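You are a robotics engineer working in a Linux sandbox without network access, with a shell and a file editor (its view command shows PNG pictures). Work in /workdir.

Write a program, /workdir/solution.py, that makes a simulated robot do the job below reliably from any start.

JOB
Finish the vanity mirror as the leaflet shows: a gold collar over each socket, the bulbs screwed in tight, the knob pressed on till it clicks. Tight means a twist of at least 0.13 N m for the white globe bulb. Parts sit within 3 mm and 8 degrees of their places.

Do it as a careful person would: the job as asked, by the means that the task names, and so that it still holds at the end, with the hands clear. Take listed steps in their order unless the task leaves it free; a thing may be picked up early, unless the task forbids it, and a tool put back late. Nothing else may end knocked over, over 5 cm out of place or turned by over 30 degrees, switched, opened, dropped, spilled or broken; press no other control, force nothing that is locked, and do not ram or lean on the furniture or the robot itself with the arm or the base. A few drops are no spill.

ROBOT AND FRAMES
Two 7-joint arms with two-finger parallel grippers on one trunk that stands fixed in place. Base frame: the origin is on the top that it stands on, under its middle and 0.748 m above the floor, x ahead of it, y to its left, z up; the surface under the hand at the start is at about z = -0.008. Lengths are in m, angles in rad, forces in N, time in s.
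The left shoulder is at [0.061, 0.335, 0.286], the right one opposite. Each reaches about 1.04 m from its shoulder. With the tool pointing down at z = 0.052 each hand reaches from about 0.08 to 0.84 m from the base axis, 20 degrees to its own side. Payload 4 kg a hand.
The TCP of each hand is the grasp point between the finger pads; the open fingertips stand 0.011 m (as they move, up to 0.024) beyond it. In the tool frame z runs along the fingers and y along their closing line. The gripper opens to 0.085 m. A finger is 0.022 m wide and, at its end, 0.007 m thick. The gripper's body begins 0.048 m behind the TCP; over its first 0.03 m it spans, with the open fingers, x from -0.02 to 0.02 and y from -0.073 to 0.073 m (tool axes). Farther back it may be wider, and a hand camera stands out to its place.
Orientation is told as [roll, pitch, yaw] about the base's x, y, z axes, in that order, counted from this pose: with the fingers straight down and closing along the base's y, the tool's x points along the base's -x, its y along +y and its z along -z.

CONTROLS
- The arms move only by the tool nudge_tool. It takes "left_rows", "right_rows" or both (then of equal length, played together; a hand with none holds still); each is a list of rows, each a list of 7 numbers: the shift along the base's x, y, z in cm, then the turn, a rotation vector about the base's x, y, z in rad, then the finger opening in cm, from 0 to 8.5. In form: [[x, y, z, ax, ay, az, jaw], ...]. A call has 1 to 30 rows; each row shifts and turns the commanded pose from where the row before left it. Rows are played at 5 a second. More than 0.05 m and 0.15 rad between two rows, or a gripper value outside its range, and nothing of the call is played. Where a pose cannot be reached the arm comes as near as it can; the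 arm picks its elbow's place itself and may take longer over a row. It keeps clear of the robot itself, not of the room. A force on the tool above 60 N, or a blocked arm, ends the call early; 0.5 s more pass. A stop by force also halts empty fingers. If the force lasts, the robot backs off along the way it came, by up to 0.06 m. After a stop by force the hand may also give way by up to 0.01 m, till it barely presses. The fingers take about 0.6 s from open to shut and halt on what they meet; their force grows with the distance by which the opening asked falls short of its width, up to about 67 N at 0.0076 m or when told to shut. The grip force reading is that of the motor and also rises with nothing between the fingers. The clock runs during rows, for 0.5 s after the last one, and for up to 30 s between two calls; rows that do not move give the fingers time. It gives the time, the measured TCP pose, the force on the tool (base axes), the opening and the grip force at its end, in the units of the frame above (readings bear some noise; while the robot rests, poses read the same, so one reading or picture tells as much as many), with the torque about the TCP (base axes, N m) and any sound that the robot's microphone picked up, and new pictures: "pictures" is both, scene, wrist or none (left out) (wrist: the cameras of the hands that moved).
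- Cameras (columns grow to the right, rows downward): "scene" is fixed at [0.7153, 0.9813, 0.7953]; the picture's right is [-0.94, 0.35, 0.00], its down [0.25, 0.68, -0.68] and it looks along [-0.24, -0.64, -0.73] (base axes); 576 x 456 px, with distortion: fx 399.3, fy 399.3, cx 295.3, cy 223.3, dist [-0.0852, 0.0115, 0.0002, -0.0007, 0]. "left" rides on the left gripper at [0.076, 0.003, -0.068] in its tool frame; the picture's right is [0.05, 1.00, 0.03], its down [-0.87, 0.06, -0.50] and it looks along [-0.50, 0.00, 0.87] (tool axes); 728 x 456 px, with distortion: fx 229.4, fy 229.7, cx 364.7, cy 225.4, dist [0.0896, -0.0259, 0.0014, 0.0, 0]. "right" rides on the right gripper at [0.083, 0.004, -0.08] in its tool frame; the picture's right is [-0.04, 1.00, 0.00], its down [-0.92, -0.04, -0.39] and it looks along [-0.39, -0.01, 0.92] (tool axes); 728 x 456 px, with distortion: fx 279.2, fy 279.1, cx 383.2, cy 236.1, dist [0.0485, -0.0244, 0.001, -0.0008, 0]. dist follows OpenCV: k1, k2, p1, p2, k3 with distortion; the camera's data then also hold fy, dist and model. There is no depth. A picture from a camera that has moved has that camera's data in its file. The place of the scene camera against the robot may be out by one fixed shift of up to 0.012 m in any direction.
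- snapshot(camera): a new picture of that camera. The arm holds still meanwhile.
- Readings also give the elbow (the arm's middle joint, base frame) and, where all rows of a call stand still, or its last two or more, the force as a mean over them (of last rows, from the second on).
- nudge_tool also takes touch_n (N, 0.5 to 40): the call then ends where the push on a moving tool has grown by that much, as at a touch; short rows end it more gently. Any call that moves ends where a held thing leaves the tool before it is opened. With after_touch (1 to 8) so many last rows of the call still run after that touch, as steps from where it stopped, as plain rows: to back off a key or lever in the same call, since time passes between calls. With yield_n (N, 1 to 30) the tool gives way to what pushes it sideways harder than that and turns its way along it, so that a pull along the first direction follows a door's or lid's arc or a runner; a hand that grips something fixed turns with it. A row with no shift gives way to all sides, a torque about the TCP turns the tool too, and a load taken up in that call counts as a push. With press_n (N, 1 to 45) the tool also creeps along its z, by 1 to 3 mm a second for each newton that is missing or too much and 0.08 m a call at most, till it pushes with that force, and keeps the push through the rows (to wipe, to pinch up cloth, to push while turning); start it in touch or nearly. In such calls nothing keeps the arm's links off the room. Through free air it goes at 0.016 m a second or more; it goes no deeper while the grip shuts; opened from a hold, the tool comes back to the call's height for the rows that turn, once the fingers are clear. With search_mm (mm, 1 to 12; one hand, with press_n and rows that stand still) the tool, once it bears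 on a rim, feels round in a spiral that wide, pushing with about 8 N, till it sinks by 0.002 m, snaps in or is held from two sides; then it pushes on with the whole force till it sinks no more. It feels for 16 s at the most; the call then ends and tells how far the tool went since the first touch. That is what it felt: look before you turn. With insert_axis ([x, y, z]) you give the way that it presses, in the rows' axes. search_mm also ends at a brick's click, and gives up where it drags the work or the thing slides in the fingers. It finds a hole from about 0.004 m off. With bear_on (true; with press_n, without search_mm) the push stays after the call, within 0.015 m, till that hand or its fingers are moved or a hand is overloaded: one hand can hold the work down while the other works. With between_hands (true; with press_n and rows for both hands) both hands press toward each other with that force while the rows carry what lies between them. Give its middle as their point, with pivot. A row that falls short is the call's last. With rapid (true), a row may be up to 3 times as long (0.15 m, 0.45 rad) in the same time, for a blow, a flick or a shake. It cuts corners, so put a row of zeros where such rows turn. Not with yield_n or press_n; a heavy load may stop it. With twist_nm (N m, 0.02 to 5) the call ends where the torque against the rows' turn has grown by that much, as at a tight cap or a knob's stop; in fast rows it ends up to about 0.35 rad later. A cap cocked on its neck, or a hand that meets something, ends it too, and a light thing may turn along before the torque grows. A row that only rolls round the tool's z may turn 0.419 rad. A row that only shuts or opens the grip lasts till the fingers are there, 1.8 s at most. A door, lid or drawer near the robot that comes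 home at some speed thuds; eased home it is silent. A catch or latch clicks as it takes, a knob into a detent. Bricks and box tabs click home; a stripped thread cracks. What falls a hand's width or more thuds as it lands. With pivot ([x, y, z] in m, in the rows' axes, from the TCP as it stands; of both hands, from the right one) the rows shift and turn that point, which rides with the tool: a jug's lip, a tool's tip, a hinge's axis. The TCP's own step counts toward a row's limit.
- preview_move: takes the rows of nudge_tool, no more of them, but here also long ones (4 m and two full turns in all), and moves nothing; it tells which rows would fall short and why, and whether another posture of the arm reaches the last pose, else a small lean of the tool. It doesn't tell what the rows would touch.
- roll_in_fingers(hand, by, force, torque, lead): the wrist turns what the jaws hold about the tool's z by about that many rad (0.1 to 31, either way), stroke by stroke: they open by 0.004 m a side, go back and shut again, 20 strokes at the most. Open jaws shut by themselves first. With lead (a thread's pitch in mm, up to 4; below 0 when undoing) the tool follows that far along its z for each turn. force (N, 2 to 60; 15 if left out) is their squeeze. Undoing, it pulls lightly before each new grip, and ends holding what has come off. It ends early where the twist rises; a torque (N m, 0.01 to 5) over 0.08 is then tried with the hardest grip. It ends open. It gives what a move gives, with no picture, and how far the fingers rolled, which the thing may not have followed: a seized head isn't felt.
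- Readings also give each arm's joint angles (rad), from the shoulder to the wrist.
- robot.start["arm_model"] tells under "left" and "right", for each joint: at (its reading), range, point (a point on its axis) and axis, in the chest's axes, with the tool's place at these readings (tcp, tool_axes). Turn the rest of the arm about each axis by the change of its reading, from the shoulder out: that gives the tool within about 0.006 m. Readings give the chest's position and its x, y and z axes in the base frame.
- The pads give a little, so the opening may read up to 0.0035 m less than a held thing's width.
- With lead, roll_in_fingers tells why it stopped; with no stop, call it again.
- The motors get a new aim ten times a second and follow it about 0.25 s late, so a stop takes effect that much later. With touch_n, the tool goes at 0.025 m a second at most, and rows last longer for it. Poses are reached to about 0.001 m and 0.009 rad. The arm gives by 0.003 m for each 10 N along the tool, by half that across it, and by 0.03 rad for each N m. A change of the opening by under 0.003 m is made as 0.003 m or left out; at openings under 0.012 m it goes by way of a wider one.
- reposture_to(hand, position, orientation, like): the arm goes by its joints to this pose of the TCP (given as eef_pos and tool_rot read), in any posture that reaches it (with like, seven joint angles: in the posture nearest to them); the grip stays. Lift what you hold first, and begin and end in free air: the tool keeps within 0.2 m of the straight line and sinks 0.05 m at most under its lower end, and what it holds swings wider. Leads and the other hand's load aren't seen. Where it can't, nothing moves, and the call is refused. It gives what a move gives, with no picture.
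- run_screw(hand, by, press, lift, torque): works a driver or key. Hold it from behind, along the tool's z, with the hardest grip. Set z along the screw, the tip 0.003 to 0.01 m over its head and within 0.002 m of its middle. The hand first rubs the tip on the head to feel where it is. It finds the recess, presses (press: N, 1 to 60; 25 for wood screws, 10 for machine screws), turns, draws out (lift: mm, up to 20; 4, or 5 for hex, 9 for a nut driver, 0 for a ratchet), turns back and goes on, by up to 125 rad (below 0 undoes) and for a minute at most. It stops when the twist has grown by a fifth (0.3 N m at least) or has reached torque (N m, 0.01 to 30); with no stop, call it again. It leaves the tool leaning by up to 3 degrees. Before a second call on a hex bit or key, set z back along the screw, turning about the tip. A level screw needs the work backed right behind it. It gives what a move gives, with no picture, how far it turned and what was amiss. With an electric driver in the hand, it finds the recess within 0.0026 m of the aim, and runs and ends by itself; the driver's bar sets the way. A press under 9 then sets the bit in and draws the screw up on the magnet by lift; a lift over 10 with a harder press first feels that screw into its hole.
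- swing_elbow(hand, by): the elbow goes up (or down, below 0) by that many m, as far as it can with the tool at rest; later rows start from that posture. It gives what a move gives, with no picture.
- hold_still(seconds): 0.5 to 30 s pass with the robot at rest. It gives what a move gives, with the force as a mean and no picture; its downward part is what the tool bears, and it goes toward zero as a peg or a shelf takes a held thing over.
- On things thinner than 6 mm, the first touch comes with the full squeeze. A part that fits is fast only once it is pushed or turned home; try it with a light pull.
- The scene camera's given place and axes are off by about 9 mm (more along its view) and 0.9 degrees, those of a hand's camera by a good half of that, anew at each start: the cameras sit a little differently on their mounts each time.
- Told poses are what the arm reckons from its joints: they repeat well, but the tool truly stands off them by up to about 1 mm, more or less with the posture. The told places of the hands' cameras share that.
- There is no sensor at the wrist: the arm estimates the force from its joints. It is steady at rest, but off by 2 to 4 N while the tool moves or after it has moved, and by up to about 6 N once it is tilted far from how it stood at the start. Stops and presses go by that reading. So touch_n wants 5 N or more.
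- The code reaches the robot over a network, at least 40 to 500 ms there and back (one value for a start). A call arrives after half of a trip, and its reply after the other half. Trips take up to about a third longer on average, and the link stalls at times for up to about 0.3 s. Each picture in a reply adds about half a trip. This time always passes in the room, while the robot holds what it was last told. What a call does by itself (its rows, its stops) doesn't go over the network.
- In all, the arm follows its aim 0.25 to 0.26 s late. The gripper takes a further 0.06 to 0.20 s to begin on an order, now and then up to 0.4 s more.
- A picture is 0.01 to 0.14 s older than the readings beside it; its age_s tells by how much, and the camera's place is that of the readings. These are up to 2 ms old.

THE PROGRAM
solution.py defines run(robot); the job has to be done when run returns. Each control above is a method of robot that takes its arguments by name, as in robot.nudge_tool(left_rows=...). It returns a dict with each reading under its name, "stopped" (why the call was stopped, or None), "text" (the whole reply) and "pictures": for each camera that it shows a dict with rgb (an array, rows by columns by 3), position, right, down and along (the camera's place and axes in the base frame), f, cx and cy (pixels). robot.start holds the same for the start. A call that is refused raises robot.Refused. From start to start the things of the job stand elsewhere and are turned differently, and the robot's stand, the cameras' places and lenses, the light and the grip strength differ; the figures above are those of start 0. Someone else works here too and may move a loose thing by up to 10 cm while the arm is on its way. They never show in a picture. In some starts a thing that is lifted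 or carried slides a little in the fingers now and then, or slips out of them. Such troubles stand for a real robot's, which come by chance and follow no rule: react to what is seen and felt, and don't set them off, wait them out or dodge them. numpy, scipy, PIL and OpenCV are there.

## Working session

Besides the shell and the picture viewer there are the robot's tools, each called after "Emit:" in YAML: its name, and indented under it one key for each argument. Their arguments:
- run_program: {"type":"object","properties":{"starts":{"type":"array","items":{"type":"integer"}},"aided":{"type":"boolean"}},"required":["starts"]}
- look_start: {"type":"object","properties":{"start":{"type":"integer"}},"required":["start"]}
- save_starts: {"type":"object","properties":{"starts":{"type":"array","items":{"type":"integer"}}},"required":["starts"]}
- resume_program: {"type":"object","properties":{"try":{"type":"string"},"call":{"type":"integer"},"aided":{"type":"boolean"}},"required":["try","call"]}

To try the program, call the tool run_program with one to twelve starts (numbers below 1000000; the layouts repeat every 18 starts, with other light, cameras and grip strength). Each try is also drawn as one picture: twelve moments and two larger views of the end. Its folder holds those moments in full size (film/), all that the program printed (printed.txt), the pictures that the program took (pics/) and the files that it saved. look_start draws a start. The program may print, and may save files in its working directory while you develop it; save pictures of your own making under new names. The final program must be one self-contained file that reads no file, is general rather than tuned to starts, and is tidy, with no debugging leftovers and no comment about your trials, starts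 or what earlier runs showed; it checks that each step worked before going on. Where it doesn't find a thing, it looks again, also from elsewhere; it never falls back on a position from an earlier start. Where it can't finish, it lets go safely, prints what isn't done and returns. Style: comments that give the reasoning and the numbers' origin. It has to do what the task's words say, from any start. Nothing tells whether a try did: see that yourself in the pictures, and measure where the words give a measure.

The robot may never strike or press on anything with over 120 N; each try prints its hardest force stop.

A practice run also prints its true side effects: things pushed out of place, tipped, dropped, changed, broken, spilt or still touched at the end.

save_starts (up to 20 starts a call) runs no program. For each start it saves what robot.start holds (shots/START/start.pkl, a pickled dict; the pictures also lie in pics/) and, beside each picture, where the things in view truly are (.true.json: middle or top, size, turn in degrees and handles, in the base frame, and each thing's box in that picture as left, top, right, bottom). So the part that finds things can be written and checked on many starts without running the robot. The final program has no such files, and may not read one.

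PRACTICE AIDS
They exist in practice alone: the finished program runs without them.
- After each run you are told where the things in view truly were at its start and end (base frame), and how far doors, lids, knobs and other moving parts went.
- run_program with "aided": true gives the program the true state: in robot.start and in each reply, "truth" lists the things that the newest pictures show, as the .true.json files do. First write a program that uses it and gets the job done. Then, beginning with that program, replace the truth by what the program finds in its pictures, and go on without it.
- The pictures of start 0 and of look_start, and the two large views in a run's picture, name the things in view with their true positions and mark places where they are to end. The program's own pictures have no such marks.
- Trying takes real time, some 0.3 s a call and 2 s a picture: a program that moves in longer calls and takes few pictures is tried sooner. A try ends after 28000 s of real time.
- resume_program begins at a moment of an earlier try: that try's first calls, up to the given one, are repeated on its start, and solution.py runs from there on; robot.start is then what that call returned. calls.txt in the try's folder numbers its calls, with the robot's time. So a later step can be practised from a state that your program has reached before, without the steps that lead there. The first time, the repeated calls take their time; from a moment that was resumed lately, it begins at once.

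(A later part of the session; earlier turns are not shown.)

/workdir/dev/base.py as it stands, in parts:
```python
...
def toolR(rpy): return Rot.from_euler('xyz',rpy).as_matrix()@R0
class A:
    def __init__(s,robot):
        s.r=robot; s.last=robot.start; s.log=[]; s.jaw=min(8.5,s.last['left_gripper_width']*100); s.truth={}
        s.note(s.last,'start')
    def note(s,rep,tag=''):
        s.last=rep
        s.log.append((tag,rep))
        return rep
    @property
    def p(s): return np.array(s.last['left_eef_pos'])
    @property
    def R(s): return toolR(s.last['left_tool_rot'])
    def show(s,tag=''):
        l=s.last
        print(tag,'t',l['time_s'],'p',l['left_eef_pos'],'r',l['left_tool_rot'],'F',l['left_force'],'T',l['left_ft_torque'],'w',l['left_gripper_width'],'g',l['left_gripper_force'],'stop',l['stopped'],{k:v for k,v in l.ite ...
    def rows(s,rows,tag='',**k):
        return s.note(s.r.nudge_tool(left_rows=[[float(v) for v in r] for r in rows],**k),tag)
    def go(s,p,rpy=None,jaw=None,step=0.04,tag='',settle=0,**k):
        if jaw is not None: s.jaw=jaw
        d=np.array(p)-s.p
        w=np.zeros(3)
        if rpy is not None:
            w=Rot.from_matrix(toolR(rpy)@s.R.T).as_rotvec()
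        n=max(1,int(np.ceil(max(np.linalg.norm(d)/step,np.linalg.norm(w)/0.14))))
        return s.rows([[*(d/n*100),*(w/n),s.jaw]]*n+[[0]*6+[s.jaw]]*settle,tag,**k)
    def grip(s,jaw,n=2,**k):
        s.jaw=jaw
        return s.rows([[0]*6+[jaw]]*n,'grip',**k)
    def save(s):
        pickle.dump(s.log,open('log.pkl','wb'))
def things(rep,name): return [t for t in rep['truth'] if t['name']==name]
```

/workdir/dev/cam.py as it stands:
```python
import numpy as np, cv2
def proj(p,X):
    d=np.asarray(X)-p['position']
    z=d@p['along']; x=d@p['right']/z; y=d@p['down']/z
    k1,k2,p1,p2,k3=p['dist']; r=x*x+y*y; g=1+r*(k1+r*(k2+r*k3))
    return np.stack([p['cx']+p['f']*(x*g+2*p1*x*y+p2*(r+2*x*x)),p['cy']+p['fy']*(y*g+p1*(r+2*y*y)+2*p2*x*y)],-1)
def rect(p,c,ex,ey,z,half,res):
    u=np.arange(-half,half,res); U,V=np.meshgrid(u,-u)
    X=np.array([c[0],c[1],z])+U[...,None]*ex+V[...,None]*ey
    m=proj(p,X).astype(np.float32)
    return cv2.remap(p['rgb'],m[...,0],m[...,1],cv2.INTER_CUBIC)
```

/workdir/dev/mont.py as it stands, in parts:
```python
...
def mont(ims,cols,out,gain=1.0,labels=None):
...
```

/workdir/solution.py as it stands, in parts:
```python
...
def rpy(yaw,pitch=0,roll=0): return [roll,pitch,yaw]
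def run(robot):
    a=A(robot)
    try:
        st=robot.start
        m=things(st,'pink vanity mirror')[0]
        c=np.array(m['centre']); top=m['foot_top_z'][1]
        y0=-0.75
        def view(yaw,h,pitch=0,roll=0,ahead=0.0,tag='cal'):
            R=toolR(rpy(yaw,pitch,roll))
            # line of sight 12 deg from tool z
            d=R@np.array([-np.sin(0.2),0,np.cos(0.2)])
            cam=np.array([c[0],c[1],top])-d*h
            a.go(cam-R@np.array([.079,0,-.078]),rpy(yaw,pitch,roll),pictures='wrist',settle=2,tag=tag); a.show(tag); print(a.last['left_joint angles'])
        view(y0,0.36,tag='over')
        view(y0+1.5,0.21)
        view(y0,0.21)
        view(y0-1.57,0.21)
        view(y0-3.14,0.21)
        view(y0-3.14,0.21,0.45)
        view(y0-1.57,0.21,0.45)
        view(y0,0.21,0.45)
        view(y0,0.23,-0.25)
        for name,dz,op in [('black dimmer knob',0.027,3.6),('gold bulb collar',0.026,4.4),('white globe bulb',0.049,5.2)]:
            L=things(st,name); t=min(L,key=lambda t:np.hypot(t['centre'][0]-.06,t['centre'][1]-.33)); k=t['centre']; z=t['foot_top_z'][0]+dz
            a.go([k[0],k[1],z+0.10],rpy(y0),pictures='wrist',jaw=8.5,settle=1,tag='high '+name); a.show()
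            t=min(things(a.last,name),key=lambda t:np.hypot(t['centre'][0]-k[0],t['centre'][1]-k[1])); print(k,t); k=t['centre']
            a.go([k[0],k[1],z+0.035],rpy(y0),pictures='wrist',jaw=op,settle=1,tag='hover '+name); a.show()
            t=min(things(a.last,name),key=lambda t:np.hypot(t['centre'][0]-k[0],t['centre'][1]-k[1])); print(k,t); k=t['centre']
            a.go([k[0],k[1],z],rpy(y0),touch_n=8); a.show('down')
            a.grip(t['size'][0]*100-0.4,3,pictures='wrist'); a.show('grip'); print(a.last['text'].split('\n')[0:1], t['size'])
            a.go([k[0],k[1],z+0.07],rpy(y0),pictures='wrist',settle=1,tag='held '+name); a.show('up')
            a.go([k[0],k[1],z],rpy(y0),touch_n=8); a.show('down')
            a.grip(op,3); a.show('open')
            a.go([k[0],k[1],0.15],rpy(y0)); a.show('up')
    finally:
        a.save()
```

View /workdir/v/a.png

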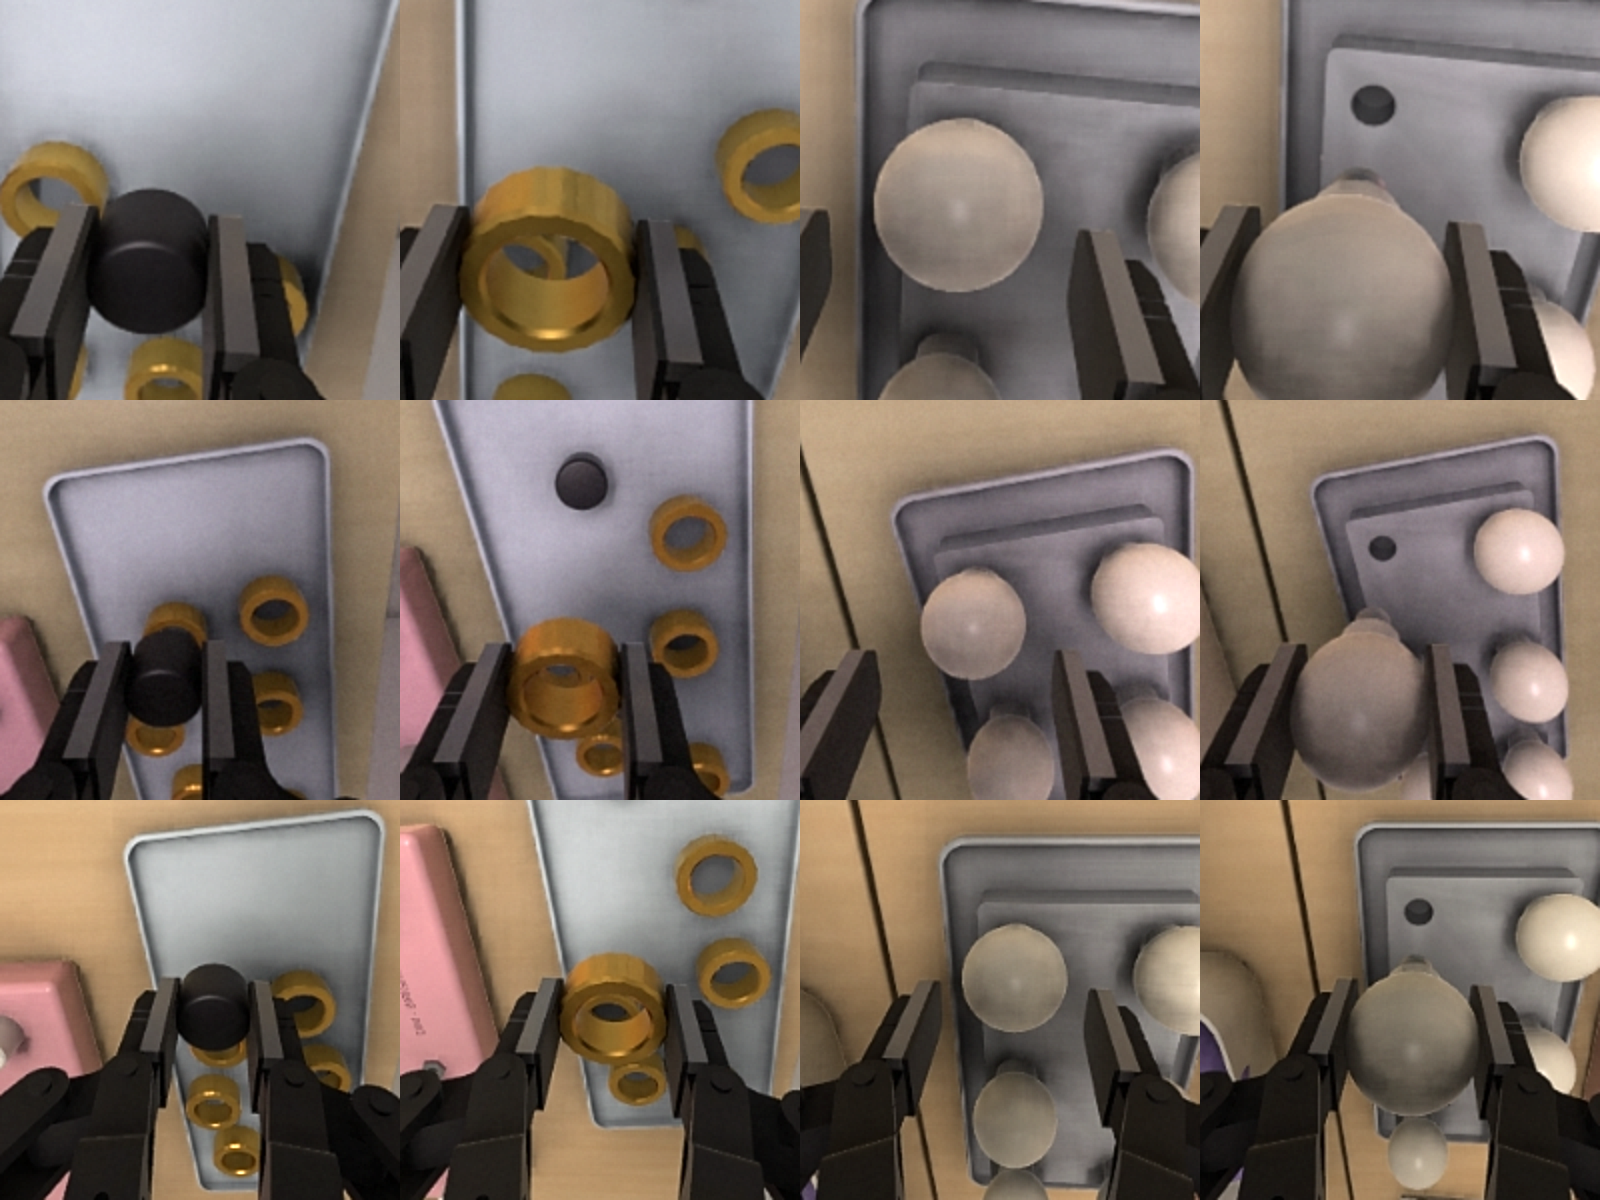

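```bash
cd /workdir; cat > dev/ba0.py <<'EOF'
import sys; sys.path.insert(0,'dev')
import pickle, numpy as np, cv2
from scipy.optimize import least_squares
from scipy.spatial.transform import Rotation as Rot
from scipy import ndimage as ndi
from cam import *; from mont import *
np.set_printoptions(precision=4,suppress=True,linewidth=200)
def corr(p,c):
    R=np.stack([p['right'],p['down'],p['along']],1)
    R2=R@Rot.from_rotvec(c[3:6]).as_matrix()
    q=dict(p); q['position']=p['position']+R@c[:3]; q['right'],q['down'],q['along']=R2.T
    if len(c)>6:
        q['f']=p['f']*(1+c[6]); q['fy']=p['fy']*(1+c[6]); q['cx']=p['cx']+c[7]*100; q['cy']=p['cy']+c[8]*100
        q['dist']=p['dist']+np.array([c[9],0,0,0,0])
    return q
def samp(im,uv): return cv2.remap(im,uv[...,0].astype(np.float32),uv[...,1].astype(np.float32),cv2.INTER_CUBIC,borderValue=0)
def socks(m):
    x,y,z,th,a,b=m
    ex=np.array([np.cos(th),np.sin(th),0]); ey=np.array([-np.sin(th),np.cos(th),0])
    return np.array([[x,y,z]+i*a*ex+j*b*ey for i in(-1,1) for j in(-1,0,1)])
def find(p,X,s,win):
    res=0.0005; h=win+0.014; u=np.arange(-round(h/res),round(h/res)+1)*res; U,V=np.meshgrid(u,u)
    g=np.log(p['rgb'][...,1].astype(np.float32)+10)
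    im=samp(g,proj(p,X+np.stack([U,V,0*U],-1)))
    k=np.arange(-28,29)*res; r=np.hypot(*np.meshgrid(k,k))/s
    T=np.where(r<.007,-1.,np.where(r<.0105,1,0)); T[r<.003]=0; T[(r>.0105)&(r<.0125)]=-.3
    T[T>0]/=T[T>0].sum(); T[T<0]/=-T[T<0].sum()
    S=cv2.filter2D(im,-1,T.astype(np.float32))[28:-28,28:-28]
    i,j=np.unravel_index(S.argmax(),S.shape)
    c=X+[u[28+j],u[28+i],0]
    ang=np.arange(48)*2*np.pi/48; D=np.stack([np.cos(ang),np.sin(ang),0*ang],1)
    rr=np.arange(.0045,.0105,.0001)*s
    g=p['rgb'][...,1].astype(np.float32)
    for it in range(3):
        P=samp(g,proj(p,c+D[:,None]*rr[None,:,None]))
        G=ndi.gaussian_filter(P,(0.7,4),order=(0,1),mode=('wrap','nearest'))
        e=rr[G.argmax(1)]
        A=np.c_[D[:,:2],np.ones(48)]; w=np.ones(48)
        for _ in range(5):
            sol=np.linalg.lstsq(A*w[:,None],e*w,rcond=None)[0]; r_=e-A@sol; w=1/np.sqrt(1+(r_/.0003)**2)
        c=c+[sol[0],sol[1],0]
    return c,S.max(),np.median(abs(r_)),sol[2],np.percentile(G.max(1),10)/np.median(G.max(1))
def calib(P,m,full=False,verbose=True):
    s=m['size'][0]/.255
    M=np.array([*m['centre'][:2],m['foot_top_z'][1],np.radians(m['yaw']),.1*s,.084*s]); c=np.zeros(10 if full else 6)
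    for it,win in enumerate([.02,.01,.003,.002]):
        obs=[]
        for vi,p in enumerate(P):
            q=corr(p,c)
            for k,X in enumerate(socks(M)):
                uv=proj(q,X)
                if not(15<uv[0]<713 and 15<uv[1]<440): continue
                cc,sc,rs,rad,cov=find(q,X,s,win)
                v=q['position']-cc; inc=np.degrees(np.arccos(v[2]/np.linalg.norm(v)))
                if sc>0.3 and rs<.0004 and cov>.4 and .006<rad/s<.009 and inc<50: obs.append((vi,k,proj(q,cc),rad/s,np.linalg.norm(v),inc))
        def res(x):
            S=socks(x[:6]); Q=[corr(p,x[6:]) for p in P]
            return np.concatenate([proj(Q[vi],S[k])-uv for vi,k,uv,*_ in obs]+[x[6:12]/.1])
        o=least_squares(res,np.r_[M,c],loss='soft_l1',f_scale=.5,x_scale=.01)
        M,c=o.x[:6],o.x[6:]
    if verbose: print('n',len(obs),'rms %.2f'%np.sqrt(np.mean(o.fun[:-6]**2)),'dxyz',np.round((M[:3]-[*m['centre'][:2],m['foot_top_z'][1]])*1e3,1),'a,b',M[4:]/s,'c',np.round(c*1e3,1),'rad %.4f'%np.median([o[3] for o in obs]))
    return M,c,obs,o
if __name__=='__main__':
  for st in [0,1,4,7,9,12]:
    L=pickle.load(open(f'runs/005_start{st}/log.pkl','rb'))
    m=[t for t in L[0][1]['truth'] if t['name']=='pink vanity mirror'][0]
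    P=[r['pictures']['left'] for t,r in L if t in('cal','over')]
    print(st)
    calib(P,m); M,c,obs,o=calib(P,m,True)
    pickle.dump((M,c),open(f'dev/cal{st}.pkl','wb'))
    r=L[3][1]; q=corr(r['pictures']['left'],c); R=Rot.from_euler('xyz',r['left_tool_rot']).as_matrix()@np.diag([-1,1,-1])
    print('   cam in tool',R.T@(q['position']-r['left_eef_pos']))
EOF
python3 dev/ba0.py
```

```text
0
n 44 rms 0.17 dxyz [-0.1 -0.3 -1.8] a,b [0.1002 0.0835] c [  1.9   0.9 -20.8   3.1  -3.8  11.2] rad 0.0071
n 44 rms 0.13 dxyz [-0.1 -0.3 -1.8] a,b [0.0998 0.0832] c [  1.6   0.7 -21.1   3.8  -4.5   9.2   6.1  -6.7  -0.6   1. ] rad 0.0071
   cam in tool [ 0.0862  0.0063 -0.0869]
1
n 51 rms 0.25 dxyz [ 0.1 -0.3 -0.4] a,b [0.1001 0.0834] c [ -2.9   1.8  -6.5 -12.8   1.   -1.4] rad 0.0071
n 51 rms 0.25 dxyz [ 0.1 -0.3 -0.5] a,b [0.0999 0.0832] c [ -2.9   1.7  -6.5 -11.3   0.8  -2.3   3.   -0.7  -4.    2.3] rad 0.0071
   cam in tool [ 0.0815 -0.0056 -0.0834]
4
n 37 rms 0.22 dxyz [ 0.2  0.4 -2. ] a,b [0.0996 0.0831] c [-0.8  0.6  7.5  2.2  8.4 -2.6] rad 0.0071
n 37 rms 0.21 dxyz [ 0.3  0.4 -2. ] a,b [0.0995 0.0829] c [-1.   0.5  7.6  2.   7.8 -4.3  1.4 -6.  -0.3 -0.8] rad 0.0071
   cam in tool [ 0.0737  0.005  -0.0683]
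7
n 53 rms 0.28 dxyz [ 0.1  0.7 -2.2] a,b [0.1003 0.0837] c [ 2.8 -3.3 11.7  0.2 -7.6 -5.9] rad 0.0072
n 53 rms 0.26 dxyz [ 0.1  0.7 -2.3] a,b [0.0992 0.0827] c [ 2.3 -3.3 11.7 -0.6 -9.7 -5.9 10.8 -8.   4.2  5.4] rad 0.0071
   cam in tool [ 0.0827  0.0098 -0.0638]
9
n 49 rms 0.17 dxyz [ 0.1  0.1 -1.6] a,b [0.1001 0.0834] c [-4.1 -0.2 -1.4  2.3  1.   6.9] rad 0.0072
n 48 rms 0.15 dxyz [ 0.1  0.1 -1.9] a,b [0.0997 0.083 ] c [-4.3 -0.4 -1.4  3.  -0.2  8.8  5.2 -4.  -0.8  2.5] rad 0.0072
   cam in tool [ 0.082  -0.0002 -0.0819]
12
n 52 rms 0.16 dxyz [ 0.  -0.1 -1.3] a,b [0.1001 0.0834] c [ 0.7 -2.  -5.1 -4.3  4.7 -3.1] rad 0.0072
n 52 rms 0.14 dxyz [ 0.  -0.1 -1.4] a,b [0.0997 0.0831] c [ 0.5 -2.1 -5.  -4.1  3.7 -3.2  4.4 -4.   0.8  1.2] rad 0.0072
   cam in tool [ 0.0875  0.0025 -0.0844]
```

```bash
cd /workdir; cat > dev/m1.py <<'EOF'
from ba0 import *
st=4
L=pickle.load(open(f'runs/005_start{st}/log.pkl','rb'))
m=[t for t in L[0][1]['truth'] if t['name']=='pink vanity mirror'][0]
P=[r['pictures']['left'] for t,r in L if t in('cal','over')]
M,c,obs,o=calib(P,m)
pickle.dump((M,c),open(f'dev/cal{st}.pkl','wb'))
k=M[4]/.102; print(k, m)
th=M[3]; ex=np.array([np.cos(th),np.sin(th),0]); ey=np.array([-np.sin(th),np.cos(th),0])
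Q=[corr(p,c) for p in P]
# plane sweep for the frame top with the gold line
for dz in np.arange(-.024,-.012,.001):
    ims=[]
    for q in [Q[2],Q[4],Q[3],Q[7]]:
        im=rect(q,M[:3]-ey*.09*k,ex*k,ey*k,M[2]+dz*k,.07,.0005)[125:160,:110,1].astype(np.float32); im=np.log(im+5); im=im-cv2.GaussianBlur(im,(0,0),4); ims.append(im/im.std())
    print(round(dz,4),np.round(np.mean(ims,0).var(),3),end='; ')
ims=[]
im=np.median([rect(q,M[:3],ex*k,ey*k,M[2]-.0185*k,.14,.0004) for q in Q[1:]],0); im=np.clip(im*1.5,0,255).astype(np.uint8); im[::25,::3]=0; im[::3,::25]=0; ims.append(im)
sub=[]
for dz in [-.0185,-.0165,-.008,-.005]:
    im=np.median([rect(q,M[:3]-ey*.092*k,ex*k,ey*k,M[2]+dz*k,.014,.00008) for q in Q[1:]],0); im=np.clip(im*1.5,0,255).astype(np.uint8); im[::25,::3]=0; im[::3,::25]=0; sub.append(im)
ims.append(np.vstack([np.hstack(sub[:2]),np.hstack(sub[2:])]))
mont(ims,2,'v/a.png')
EOF
PYTHONPATH=dev python3 dev/m1.py
```

```text
Traceback (most recent call last):
  File "/workdir/dev/m1.py", line 1, in <module>
    from ba0 import *
  File "/workdir/dev/ba0.py", line 2, in <module>
    import pickle, numpy as np, cv2
ModuleNotFoundError: No module named 'cv2'
```

View /workdir/v/a.png

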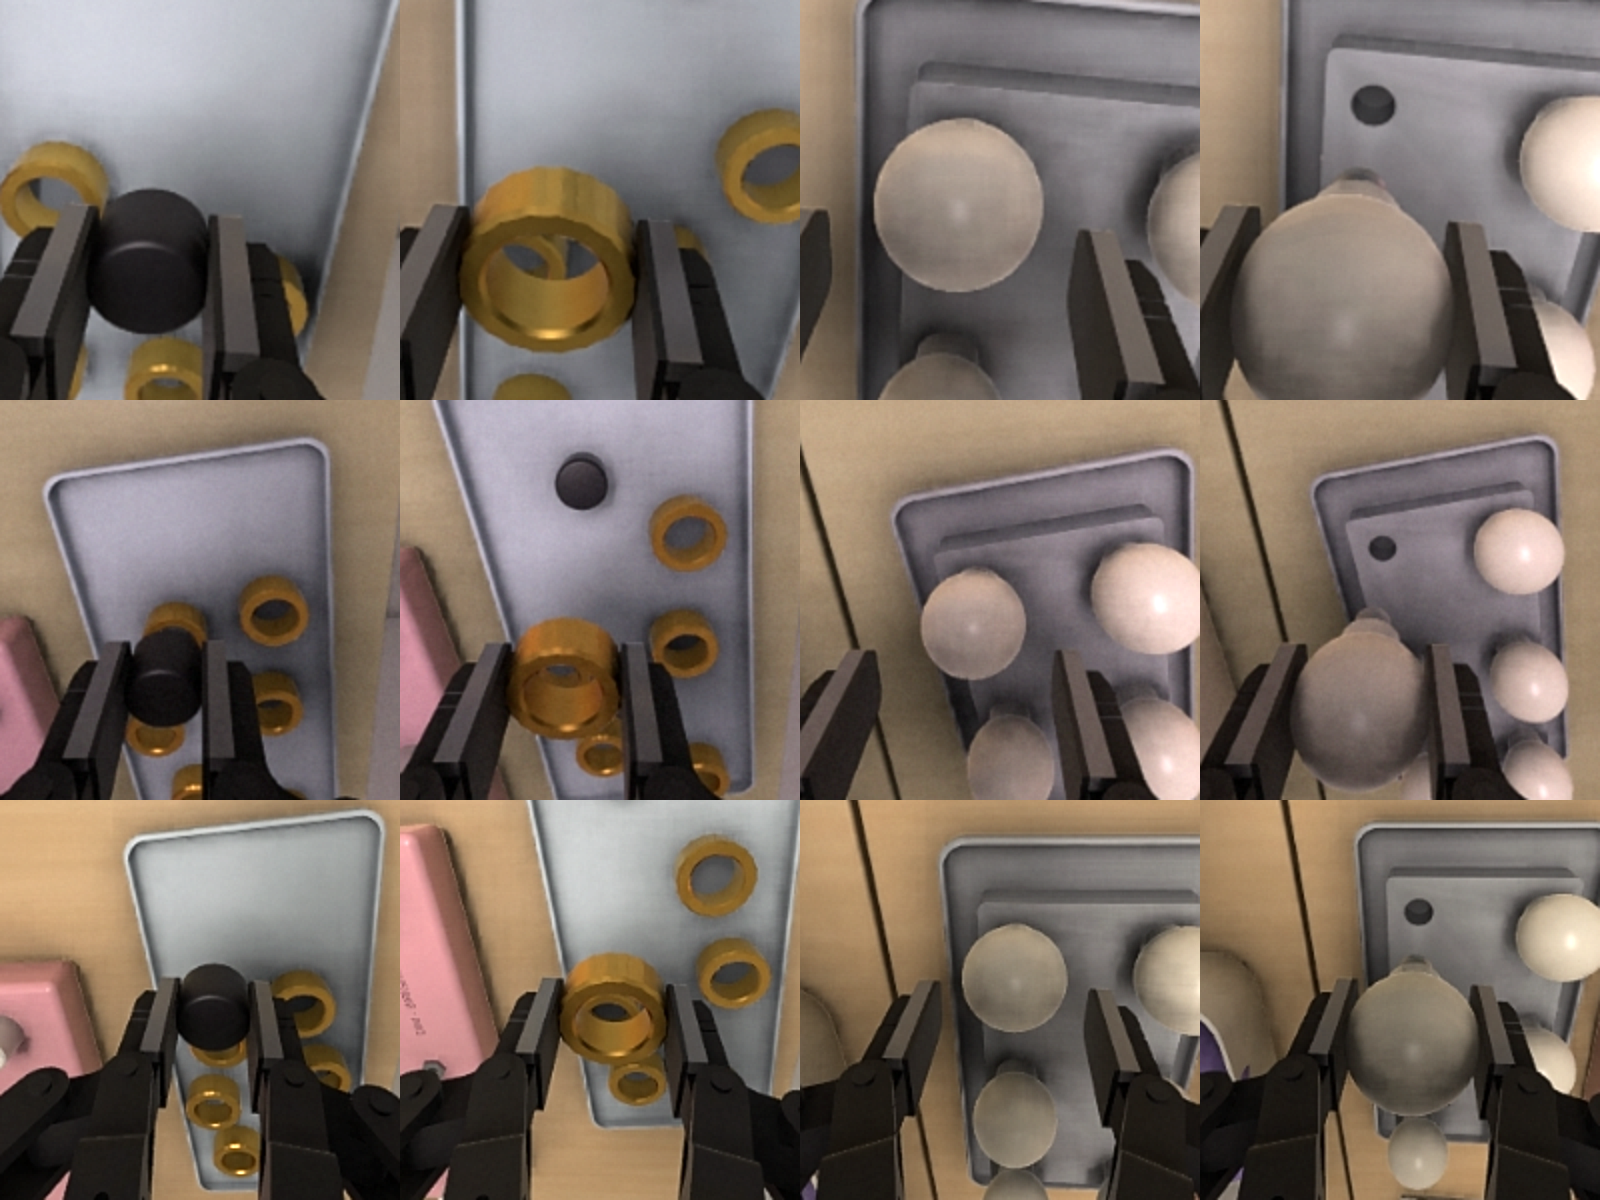

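```bash
cd /workdir; rm v/a.png; python3 dev/m1.py
```

```text
n 37 rms 0.22 dxyz [ 0.2  0.4 -2. ] a,b [0.0996 0.0831] c [-0.8  0.6  7.5  2.2  8.4 -2.6] rad 0.0071
1.0340909980453952 {'name': 'pink vanity mirror', 'centre': [0.494, 0.484, 0.015], 'size': [0.27, 0.249, 0.048], 'yaw': -40.0, 'tilt': 0, 'foot_top_z': [-0.009, 0.039]}
-0.024 0.312; -0.023 0.38; -0.022 0.438; -0.021 0.501; -0.02 0.574; -0.019 0.652; -0.018 0.721; -0.017 0.763; -0.016 0.764; -0.015 0.724; -0.014 0.654; -0.013 0.57; 
```

View /workdir/v/a.png

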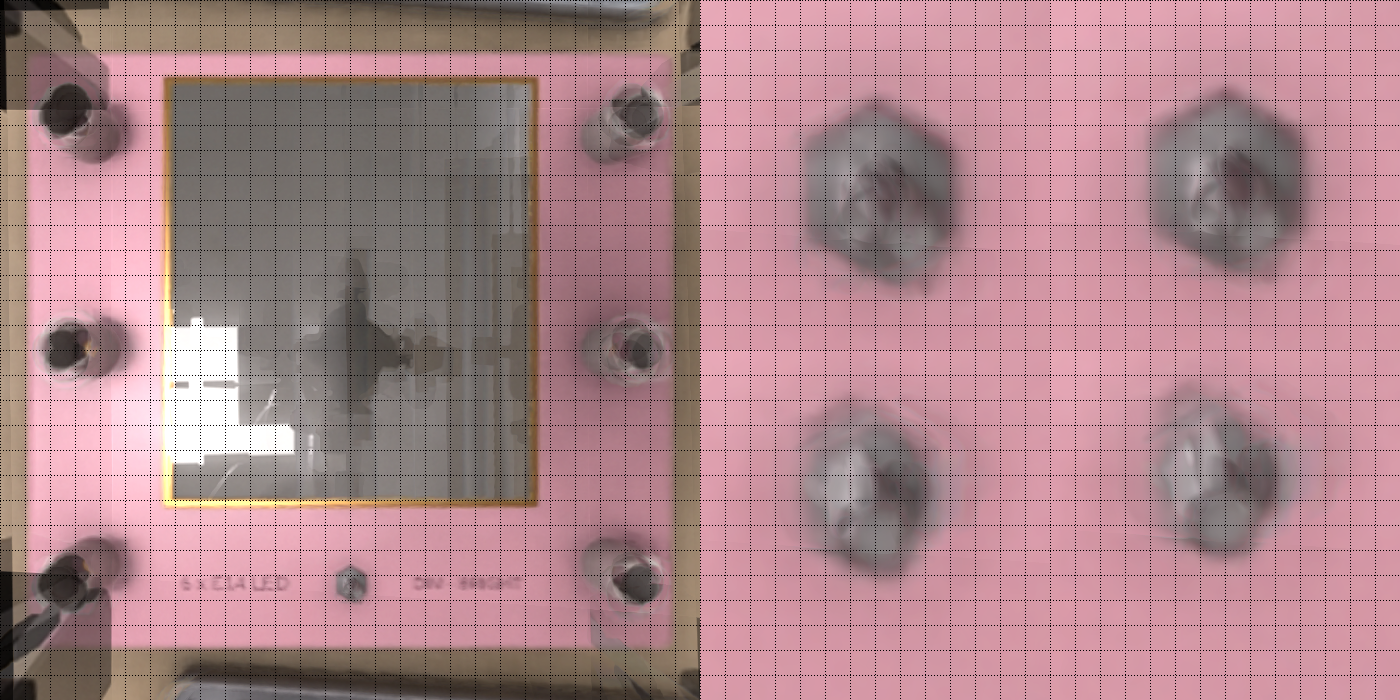

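```bash
cd /workdir; cat > dev/m2.py <<'EOF'
from ba0 import *
import json
def load(st):
    L=pickle.load(open(f'runs/005_start{st}/log.pkl','rb'))
    m=[t for t in L[0][1]['truth'] if t['name']=='pink vanity mirror'][0]
    P=[r['pictures']['left'] for t,r in L if t in('cal','over')]
    M,c,obs,o=calib(P,m,verbose=False); pickle.dump((M,c),open(f'dev/cal{st}.pkl','wb'))
    return L,M,c,M[4]/.102
L,M,c,k=load(0)
th=M[3]; ex=np.array([np.cos(th),np.sin(th),0]); ey=np.array([-np.sin(th),np.cos(th),0])
def J(n):
    p={a:np.array(b) if isinstance(b,list) else b for a,b in json.load(open(f'runs/003_start0/pics/{n}_left.json')).items()}
    p['rgb']=np.array(Image.open(f'runs/003_start0/pics/{n}_left.png'))
    return corr(p,c)
for ob in [[('010',332.75,43.5),('008',352.5,261.5),('013',611.1,247)],[('010',336.3,47.4),('008',353.9,252.4)]]:
    Q=[J(n) for n,_,_ in ob]
    o=least_squares(lambda X:np.concatenate([proj(q,X)-b[1:] for q,b in zip(Q,ob)]),M[:3]); d=o.x-M[:3]
    print(np.array([d@ex,d@ey,d[2]])/k,o.fun)
for i in range(18):
    t=[x for cam in ['scene','left'] for x in json.load(open(f'shots/{i}/pics/000_{cam}.true.json'))['things']]
    kk=t[0]['size'][0]/.26; z0=t[0]['foot_top_z'][0]
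    print(i,{x['name'][:5]:(np.round(np.array(x['size'])/kk*1e3).astype(int).tolist(),np.round((np.array(x['foot_top_z'])-z0)/kk*1e3).astype(int).tolist()) for x in t if 'tray' in x['name'] or (i<4 and 'size' in x)})
def grid(im,g=1.8): im=np.clip(im*g,0,255).astype(np.uint8); im[::25,::3]=0; im[::3,::25]=0; return im
ims=[]
S=socks(M)
ims.append(grid(rect(J('006'),S[0],ex*k,ey*k,M[2]+.0015*k,.014,.00008)))
ims.append(grid(rect(J('017'),[.724,.599],ex*k,ey*k,M[2]-.0245*k,.028,.00016)))
ims.append(grid(rect(J('017'),[.675,.584],ex*k,ey*k,M[2]-.0245*k,.028,.00016)))
ims.append(grid(rect(J('006'),M[:3]+(-.07*ex-.06*ey)*k,ex*k,ey*k,M[2]-.016*k,.014,.00008)))
ims.append(grid(rect(J('009'),M[:3]+(.07*ex+.10*ey)*k,ex*k,ey*k,M[2]-.016*k,.014,.00008)))
L,M,c,k=load(4)
for t,r in L:
    if t.startswith('held'):
        q=corr(r['pictures']['left'],c); R=Rot.from_euler('xyz',r['left_tool_rot']).as_matrix()@np.diag([-1,1,-1])
        ims.append(np.clip(cv2.resize(q['rgb'][180:380,264:464],(350,350),interpolation=cv2.INTER_CUBIC)*2.,0,255).astype(np.uint8))
mont(ims,4,'v/a.png')
EOF
python3 dev/m2.py
```

```text
[ 0.0002 -0.0922 -0.0058] [ 0.1804  0.3684  0.5741 -1.0347  1.6819 -0.7181]
[ 0.0002 -0.092  -0.0142] [-0.0041 -0.0478  0.0992 -0.0104]
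0 {'pink ': ([260, 241, 46], [0, 47]), 'gold ': ([36, 36, 16], [4, 20]), 'white': ([40, 40, 62], [6, 68]), 'black': ([24, 24, 17], [4, 21]), 'grey ': ([136, 251, 22], [0, 22]), 'blue ': ([149, 308, 12], [0, 13])}
1 {'pink ': ([260, 240, 46], [0, 46]), 'gold ': ([36, 36, 17], [4, 20]), 'white': ([40, 40, 62], [5, 68]), 'black': ([24, 24, 17], [4, 21]), 'grey ': ([135, 250, 22], [0, 22])}
2 {'pink ': ([260, 239, 45], [0, 45]), 'gold ': ([36, 36, 16], [4, 20]), 'white': ([40, 40, 62], [6, 68]), 'black': ([24, 24, 17], [4, 21]), 'blue ': ([128, 277, 12], [0, 12])}
3 {'pink ': ([260, 240, 46], [0, 46]), 'gold ': ([36, 36, 16], [3, 19]), 'white': ([297, 257, 68], [0, 68]), 'black': ([24, 24, 17], [3, 20])}
4 {}
5 {'blue ': ([133, 310, 12], [0, 13])}
6 {}
7 {}
8 {'blue ': ([124, 282, 14], [0, 14]), 'grey ': ([135, 250, 22], [0, 22])}
9 {}
10 {}
11 {'blue ': ([152, 328, 15], [0, 14])}
12 {}
13 {}
14 {'grey ': ([135, 250, 22], [0, 22])}
15 {'grey ': ([135, 250, 22], [0, 22])}
16 {}
17 {'grey ': ([135, 249, 22], [0, 22]), 'blue ': ([148, 294, 14], [0, 14])}
```

View /workdir/v/a.png

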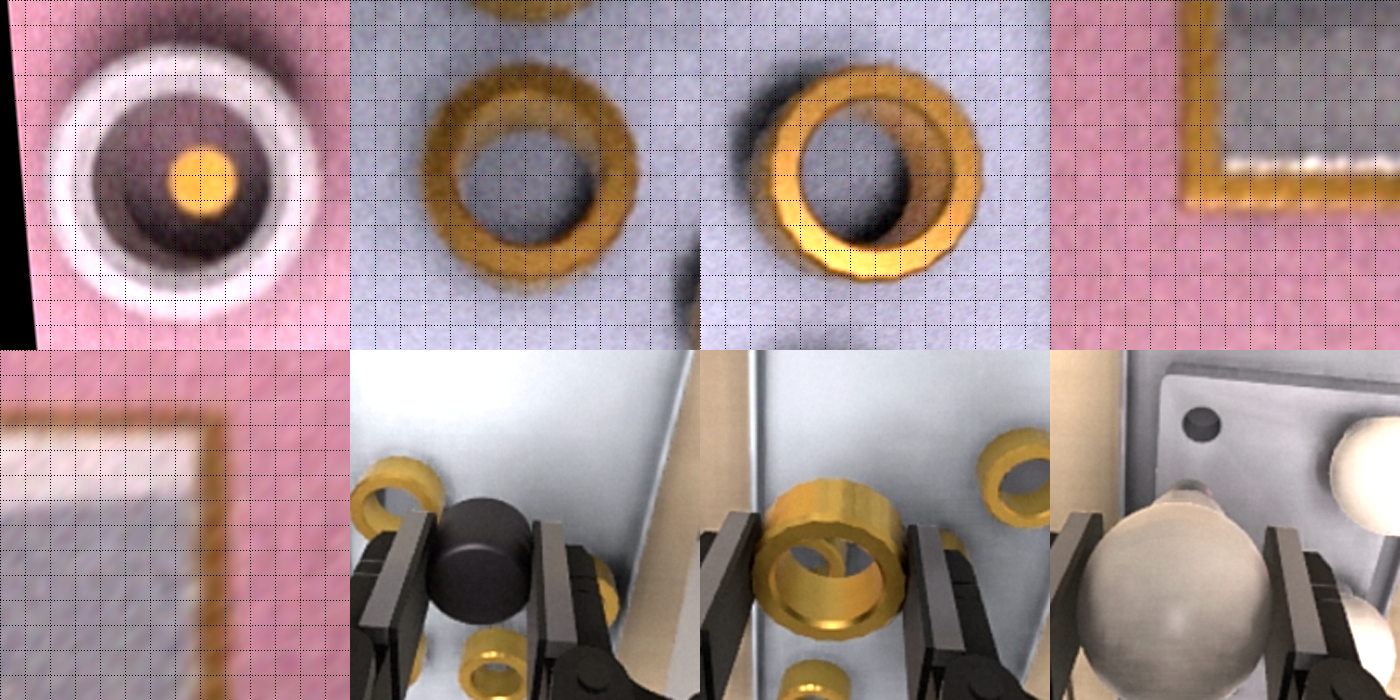

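```bash
cd /workdir; python3 - <<'EOF'
import pickle
M,c=pickle.load(open('dev/cal0.pkl','rb'))
s=open('dev/base.py').read()
s=s.replace("print(tag,'t'","P(tag,'t'").replace("k not in('text'","'joints allow' not in k and 'stopped in' not in k and k not in('text'")
s=s.replace("class A:","_f=open('dbg.txt','w')\ndef P(*a): print(*a,file=_f,flush=True)\nclass A:")
open('dev/base.py','w').write(s)
open('dev/e3.py','w').write(f"M=np.array({M.tolist()})\n"+'''
def run(robot):
    a=A(robot); k=M[4]/.102; th=M[3]; ex=np.array([np.cos(th),np.sin(th),0]); ey=np.array([-np.sin(th),np.cos(th),0])
    table=M[2]-.0445*k
    Y=[0,0,-.75]
    def trim(p):
        a.go(p,Y); a.show('go %s'%np.round(p,4))
        for i in range(2): a.go(p,Y); a.show('trim')
    def at(p,z): return np.array([p[0],p[1],z])
    try:
        S=M[:3]+(.102*ex-.085*ey)*k
        c=[.642,.622]; z=table+.0037+.026
        a.go(at(c,.08),Y,jaw=4.4); trim(at(c,z)); a.grip(3.1); a.show('grip')
        a.go(at(c,.09),Y); a.go(at(S,.09),Y); trim(at(S,table+.046*k+.026+.004)); a.grip(3.1,1,pictures='wrist')
        for i in range(13):
            a.rows([[0,0,-.2,0,0,0,a.jaw]],touch_n=10); a.show('dn')
            if a.last['left_force'][2]>8: break
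        a.grip(4.4,pictures='wrist'); a.go(at(S,.09),Y,pictures='wrist'); P(things(a.last,'gold bulb collar'))
        K=M[:3]-.092*k*ey
        c=[.601,.666]; z=table+.0037+.028
        a.go(at(c,.09),Y,jaw=3.4); trim(at(c,z)); a.grip(1.7); a.show('grip')
        a.go(at(c,.09),Y); a.go(at(K,.09),Y); trim(at(K,table+.039*k+.028+.004)); a.grip(1.7,1,pictures='wrist')
        for i in range(30):
            a.rows([[0,0,-.1,0,0,0,a.jaw]]); a.show('dn')
            if a.last['left_force'][2]>40: break
        a.rows([[0,0,.8,0,0,0,a.jaw]]); a.show('up')
        a.grip(3.4,pictures='wrist'); a.go(at(K,.09),Y,pictures='wrist'); P(things(a.last,'black dimmer knob'))
        c=[.362,.304]; z=table+.048*k+.008
        a.go(at(c,.12),Y,jaw=5); trim(at(c,z)); a.grip(3.4); a.show('grip')
        a.go(at(c,.13),Y); a.go(at(S,.13),Y); trim(at(S,table+.046*k+.042*k+.008+.004)); a.grip(3.4,1,pictures='wrist')
        for i in range(20):
            a.rows([[0,0,-.15,0,0,0,a.jaw]]); a.show('dn')
            if a.last['left_force'][2]>7: break
        a.grip(3.4,1,pictures='wrist'); P(things(a.last,'white globe bulb'))
        for i in range(2):
            r=a.note(robot.roll_in_fingers(hand='left',by=25,force=15,torque=0.16,lead=2.8)); a.show('roll')
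            a.grip(r['left_gripper_width']*100,1,pictures='wrist'); P([t for t in a.last['truth'] if 'mirror' in t['name'] or np.hypot(*(t['centre']-S)[:2])<.02])
        a.go(at(S,.15),None,pictures='both')
    finally:
        a.save()
''')
EOF
cat dev/base.py dev/e3.py > solution.py
```

```text
(no output)
```

Emit:
run_program:
  starts: [0]
  aided: true

```text
start 0: the program ran to its end; ended at 179 s after 97 calls; force stops 0; side effects: none; picture: runs/006_start0/film.png
truly, at the start (base frame, m): pink vanity mirror middle [0.544, 0.443, 0.015], turned -136.0 degrees; gold bulb collar middle [0.658, 0.675, 0.004], turned -64.0 degrees; gold bulb collar middle [0.724, 0.599, 0.004], turned 96.0 degrees; gold bulb collar middle [0.757, 0.564, 0.004], turned -8.0 degrees; gold bulb collar middle [0.642, 0.622, 0.004], turned 139.0 degrees; gold bulb collar middle [0.675, 0.584, 0.004], turned 72.0 degrees; gold bulb collar middle [0.716, 0.529, 0.004], turned -154.0 degrees; white globe bulb middle [0.316, 0.368, 0.028], turned 157.0 degrees; white globe bulb middle [0.362, 0.304, 0.028], turned 79.0 degrees; white globe bulb middle [0.409, 0.241, 0.028], turned 38.0 degrees; white globe bulb middle [0.264, 0.329, 0.028], turned -88.0 degrees; white globe bulb middle [0.31, 0.266, 0.028], turned 144.0 degrees; white globe bulb middle [0.356, 0.202, 0.028], turned -105.0 degrees; black dimmer knob middle [0.601, 0.666, 0.004], turned 90.0 degrees; grey bulb tray middle [0.336, 0.285, 0.003], turned -144.0 degrees; blue collar tray middle [0.685, 0.616, -0.001], turned -134.0 degrees
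truly, at the end (base frame, m): pink vanity mirror middle [0.543, 0.433, 0.015], turned -141.0 degrees; gold bulb collar middle [0.658, 0.675, 0.004], turned -64.0 degrees; gold bulb collar middle [0.724, 0.599, 0.004], turned 96.0 degrees; gold bulb collar middle [0.757, 0.564, 0.004], turned -8.0 degrees; gold bulb collar middle [0.412, 0.434, 0.028], turned 140.0 degrees; gold bulb collar middle [0.675, 0.584, 0.004], turned 72.0 degrees; gold bulb collar middle [0.716, 0.529, 0.004], turned -154.0 degrees; white globe bulb middle [0.316, 0.368, 0.028], turned 157.0 degrees; white globe bulb middle [0.413, 0.434, 0.052], turned 65.0 degrees; white globe bulb middle [0.408, 0.241, 0.028], turned 38.0 degrees; white globe bulb middle [0.263, 0.329, 0.028], turned -88.0 degrees; white globe bulb middle [0.31, 0.266, 0.028], turned 144.0 degrees; white globe bulb middle [0.356, 0.202, 0.028], turned -105.0 degrees; black dimmer knob middle [0.486, 0.503, 0.032], turned 83.0 degrees; grey bulb tray middle [0.336, 0.285, 0.003], turned -144.0 degrees; blue collar tray middle [0.685, 0.616, -0.001], turned -134.0 degrees
```

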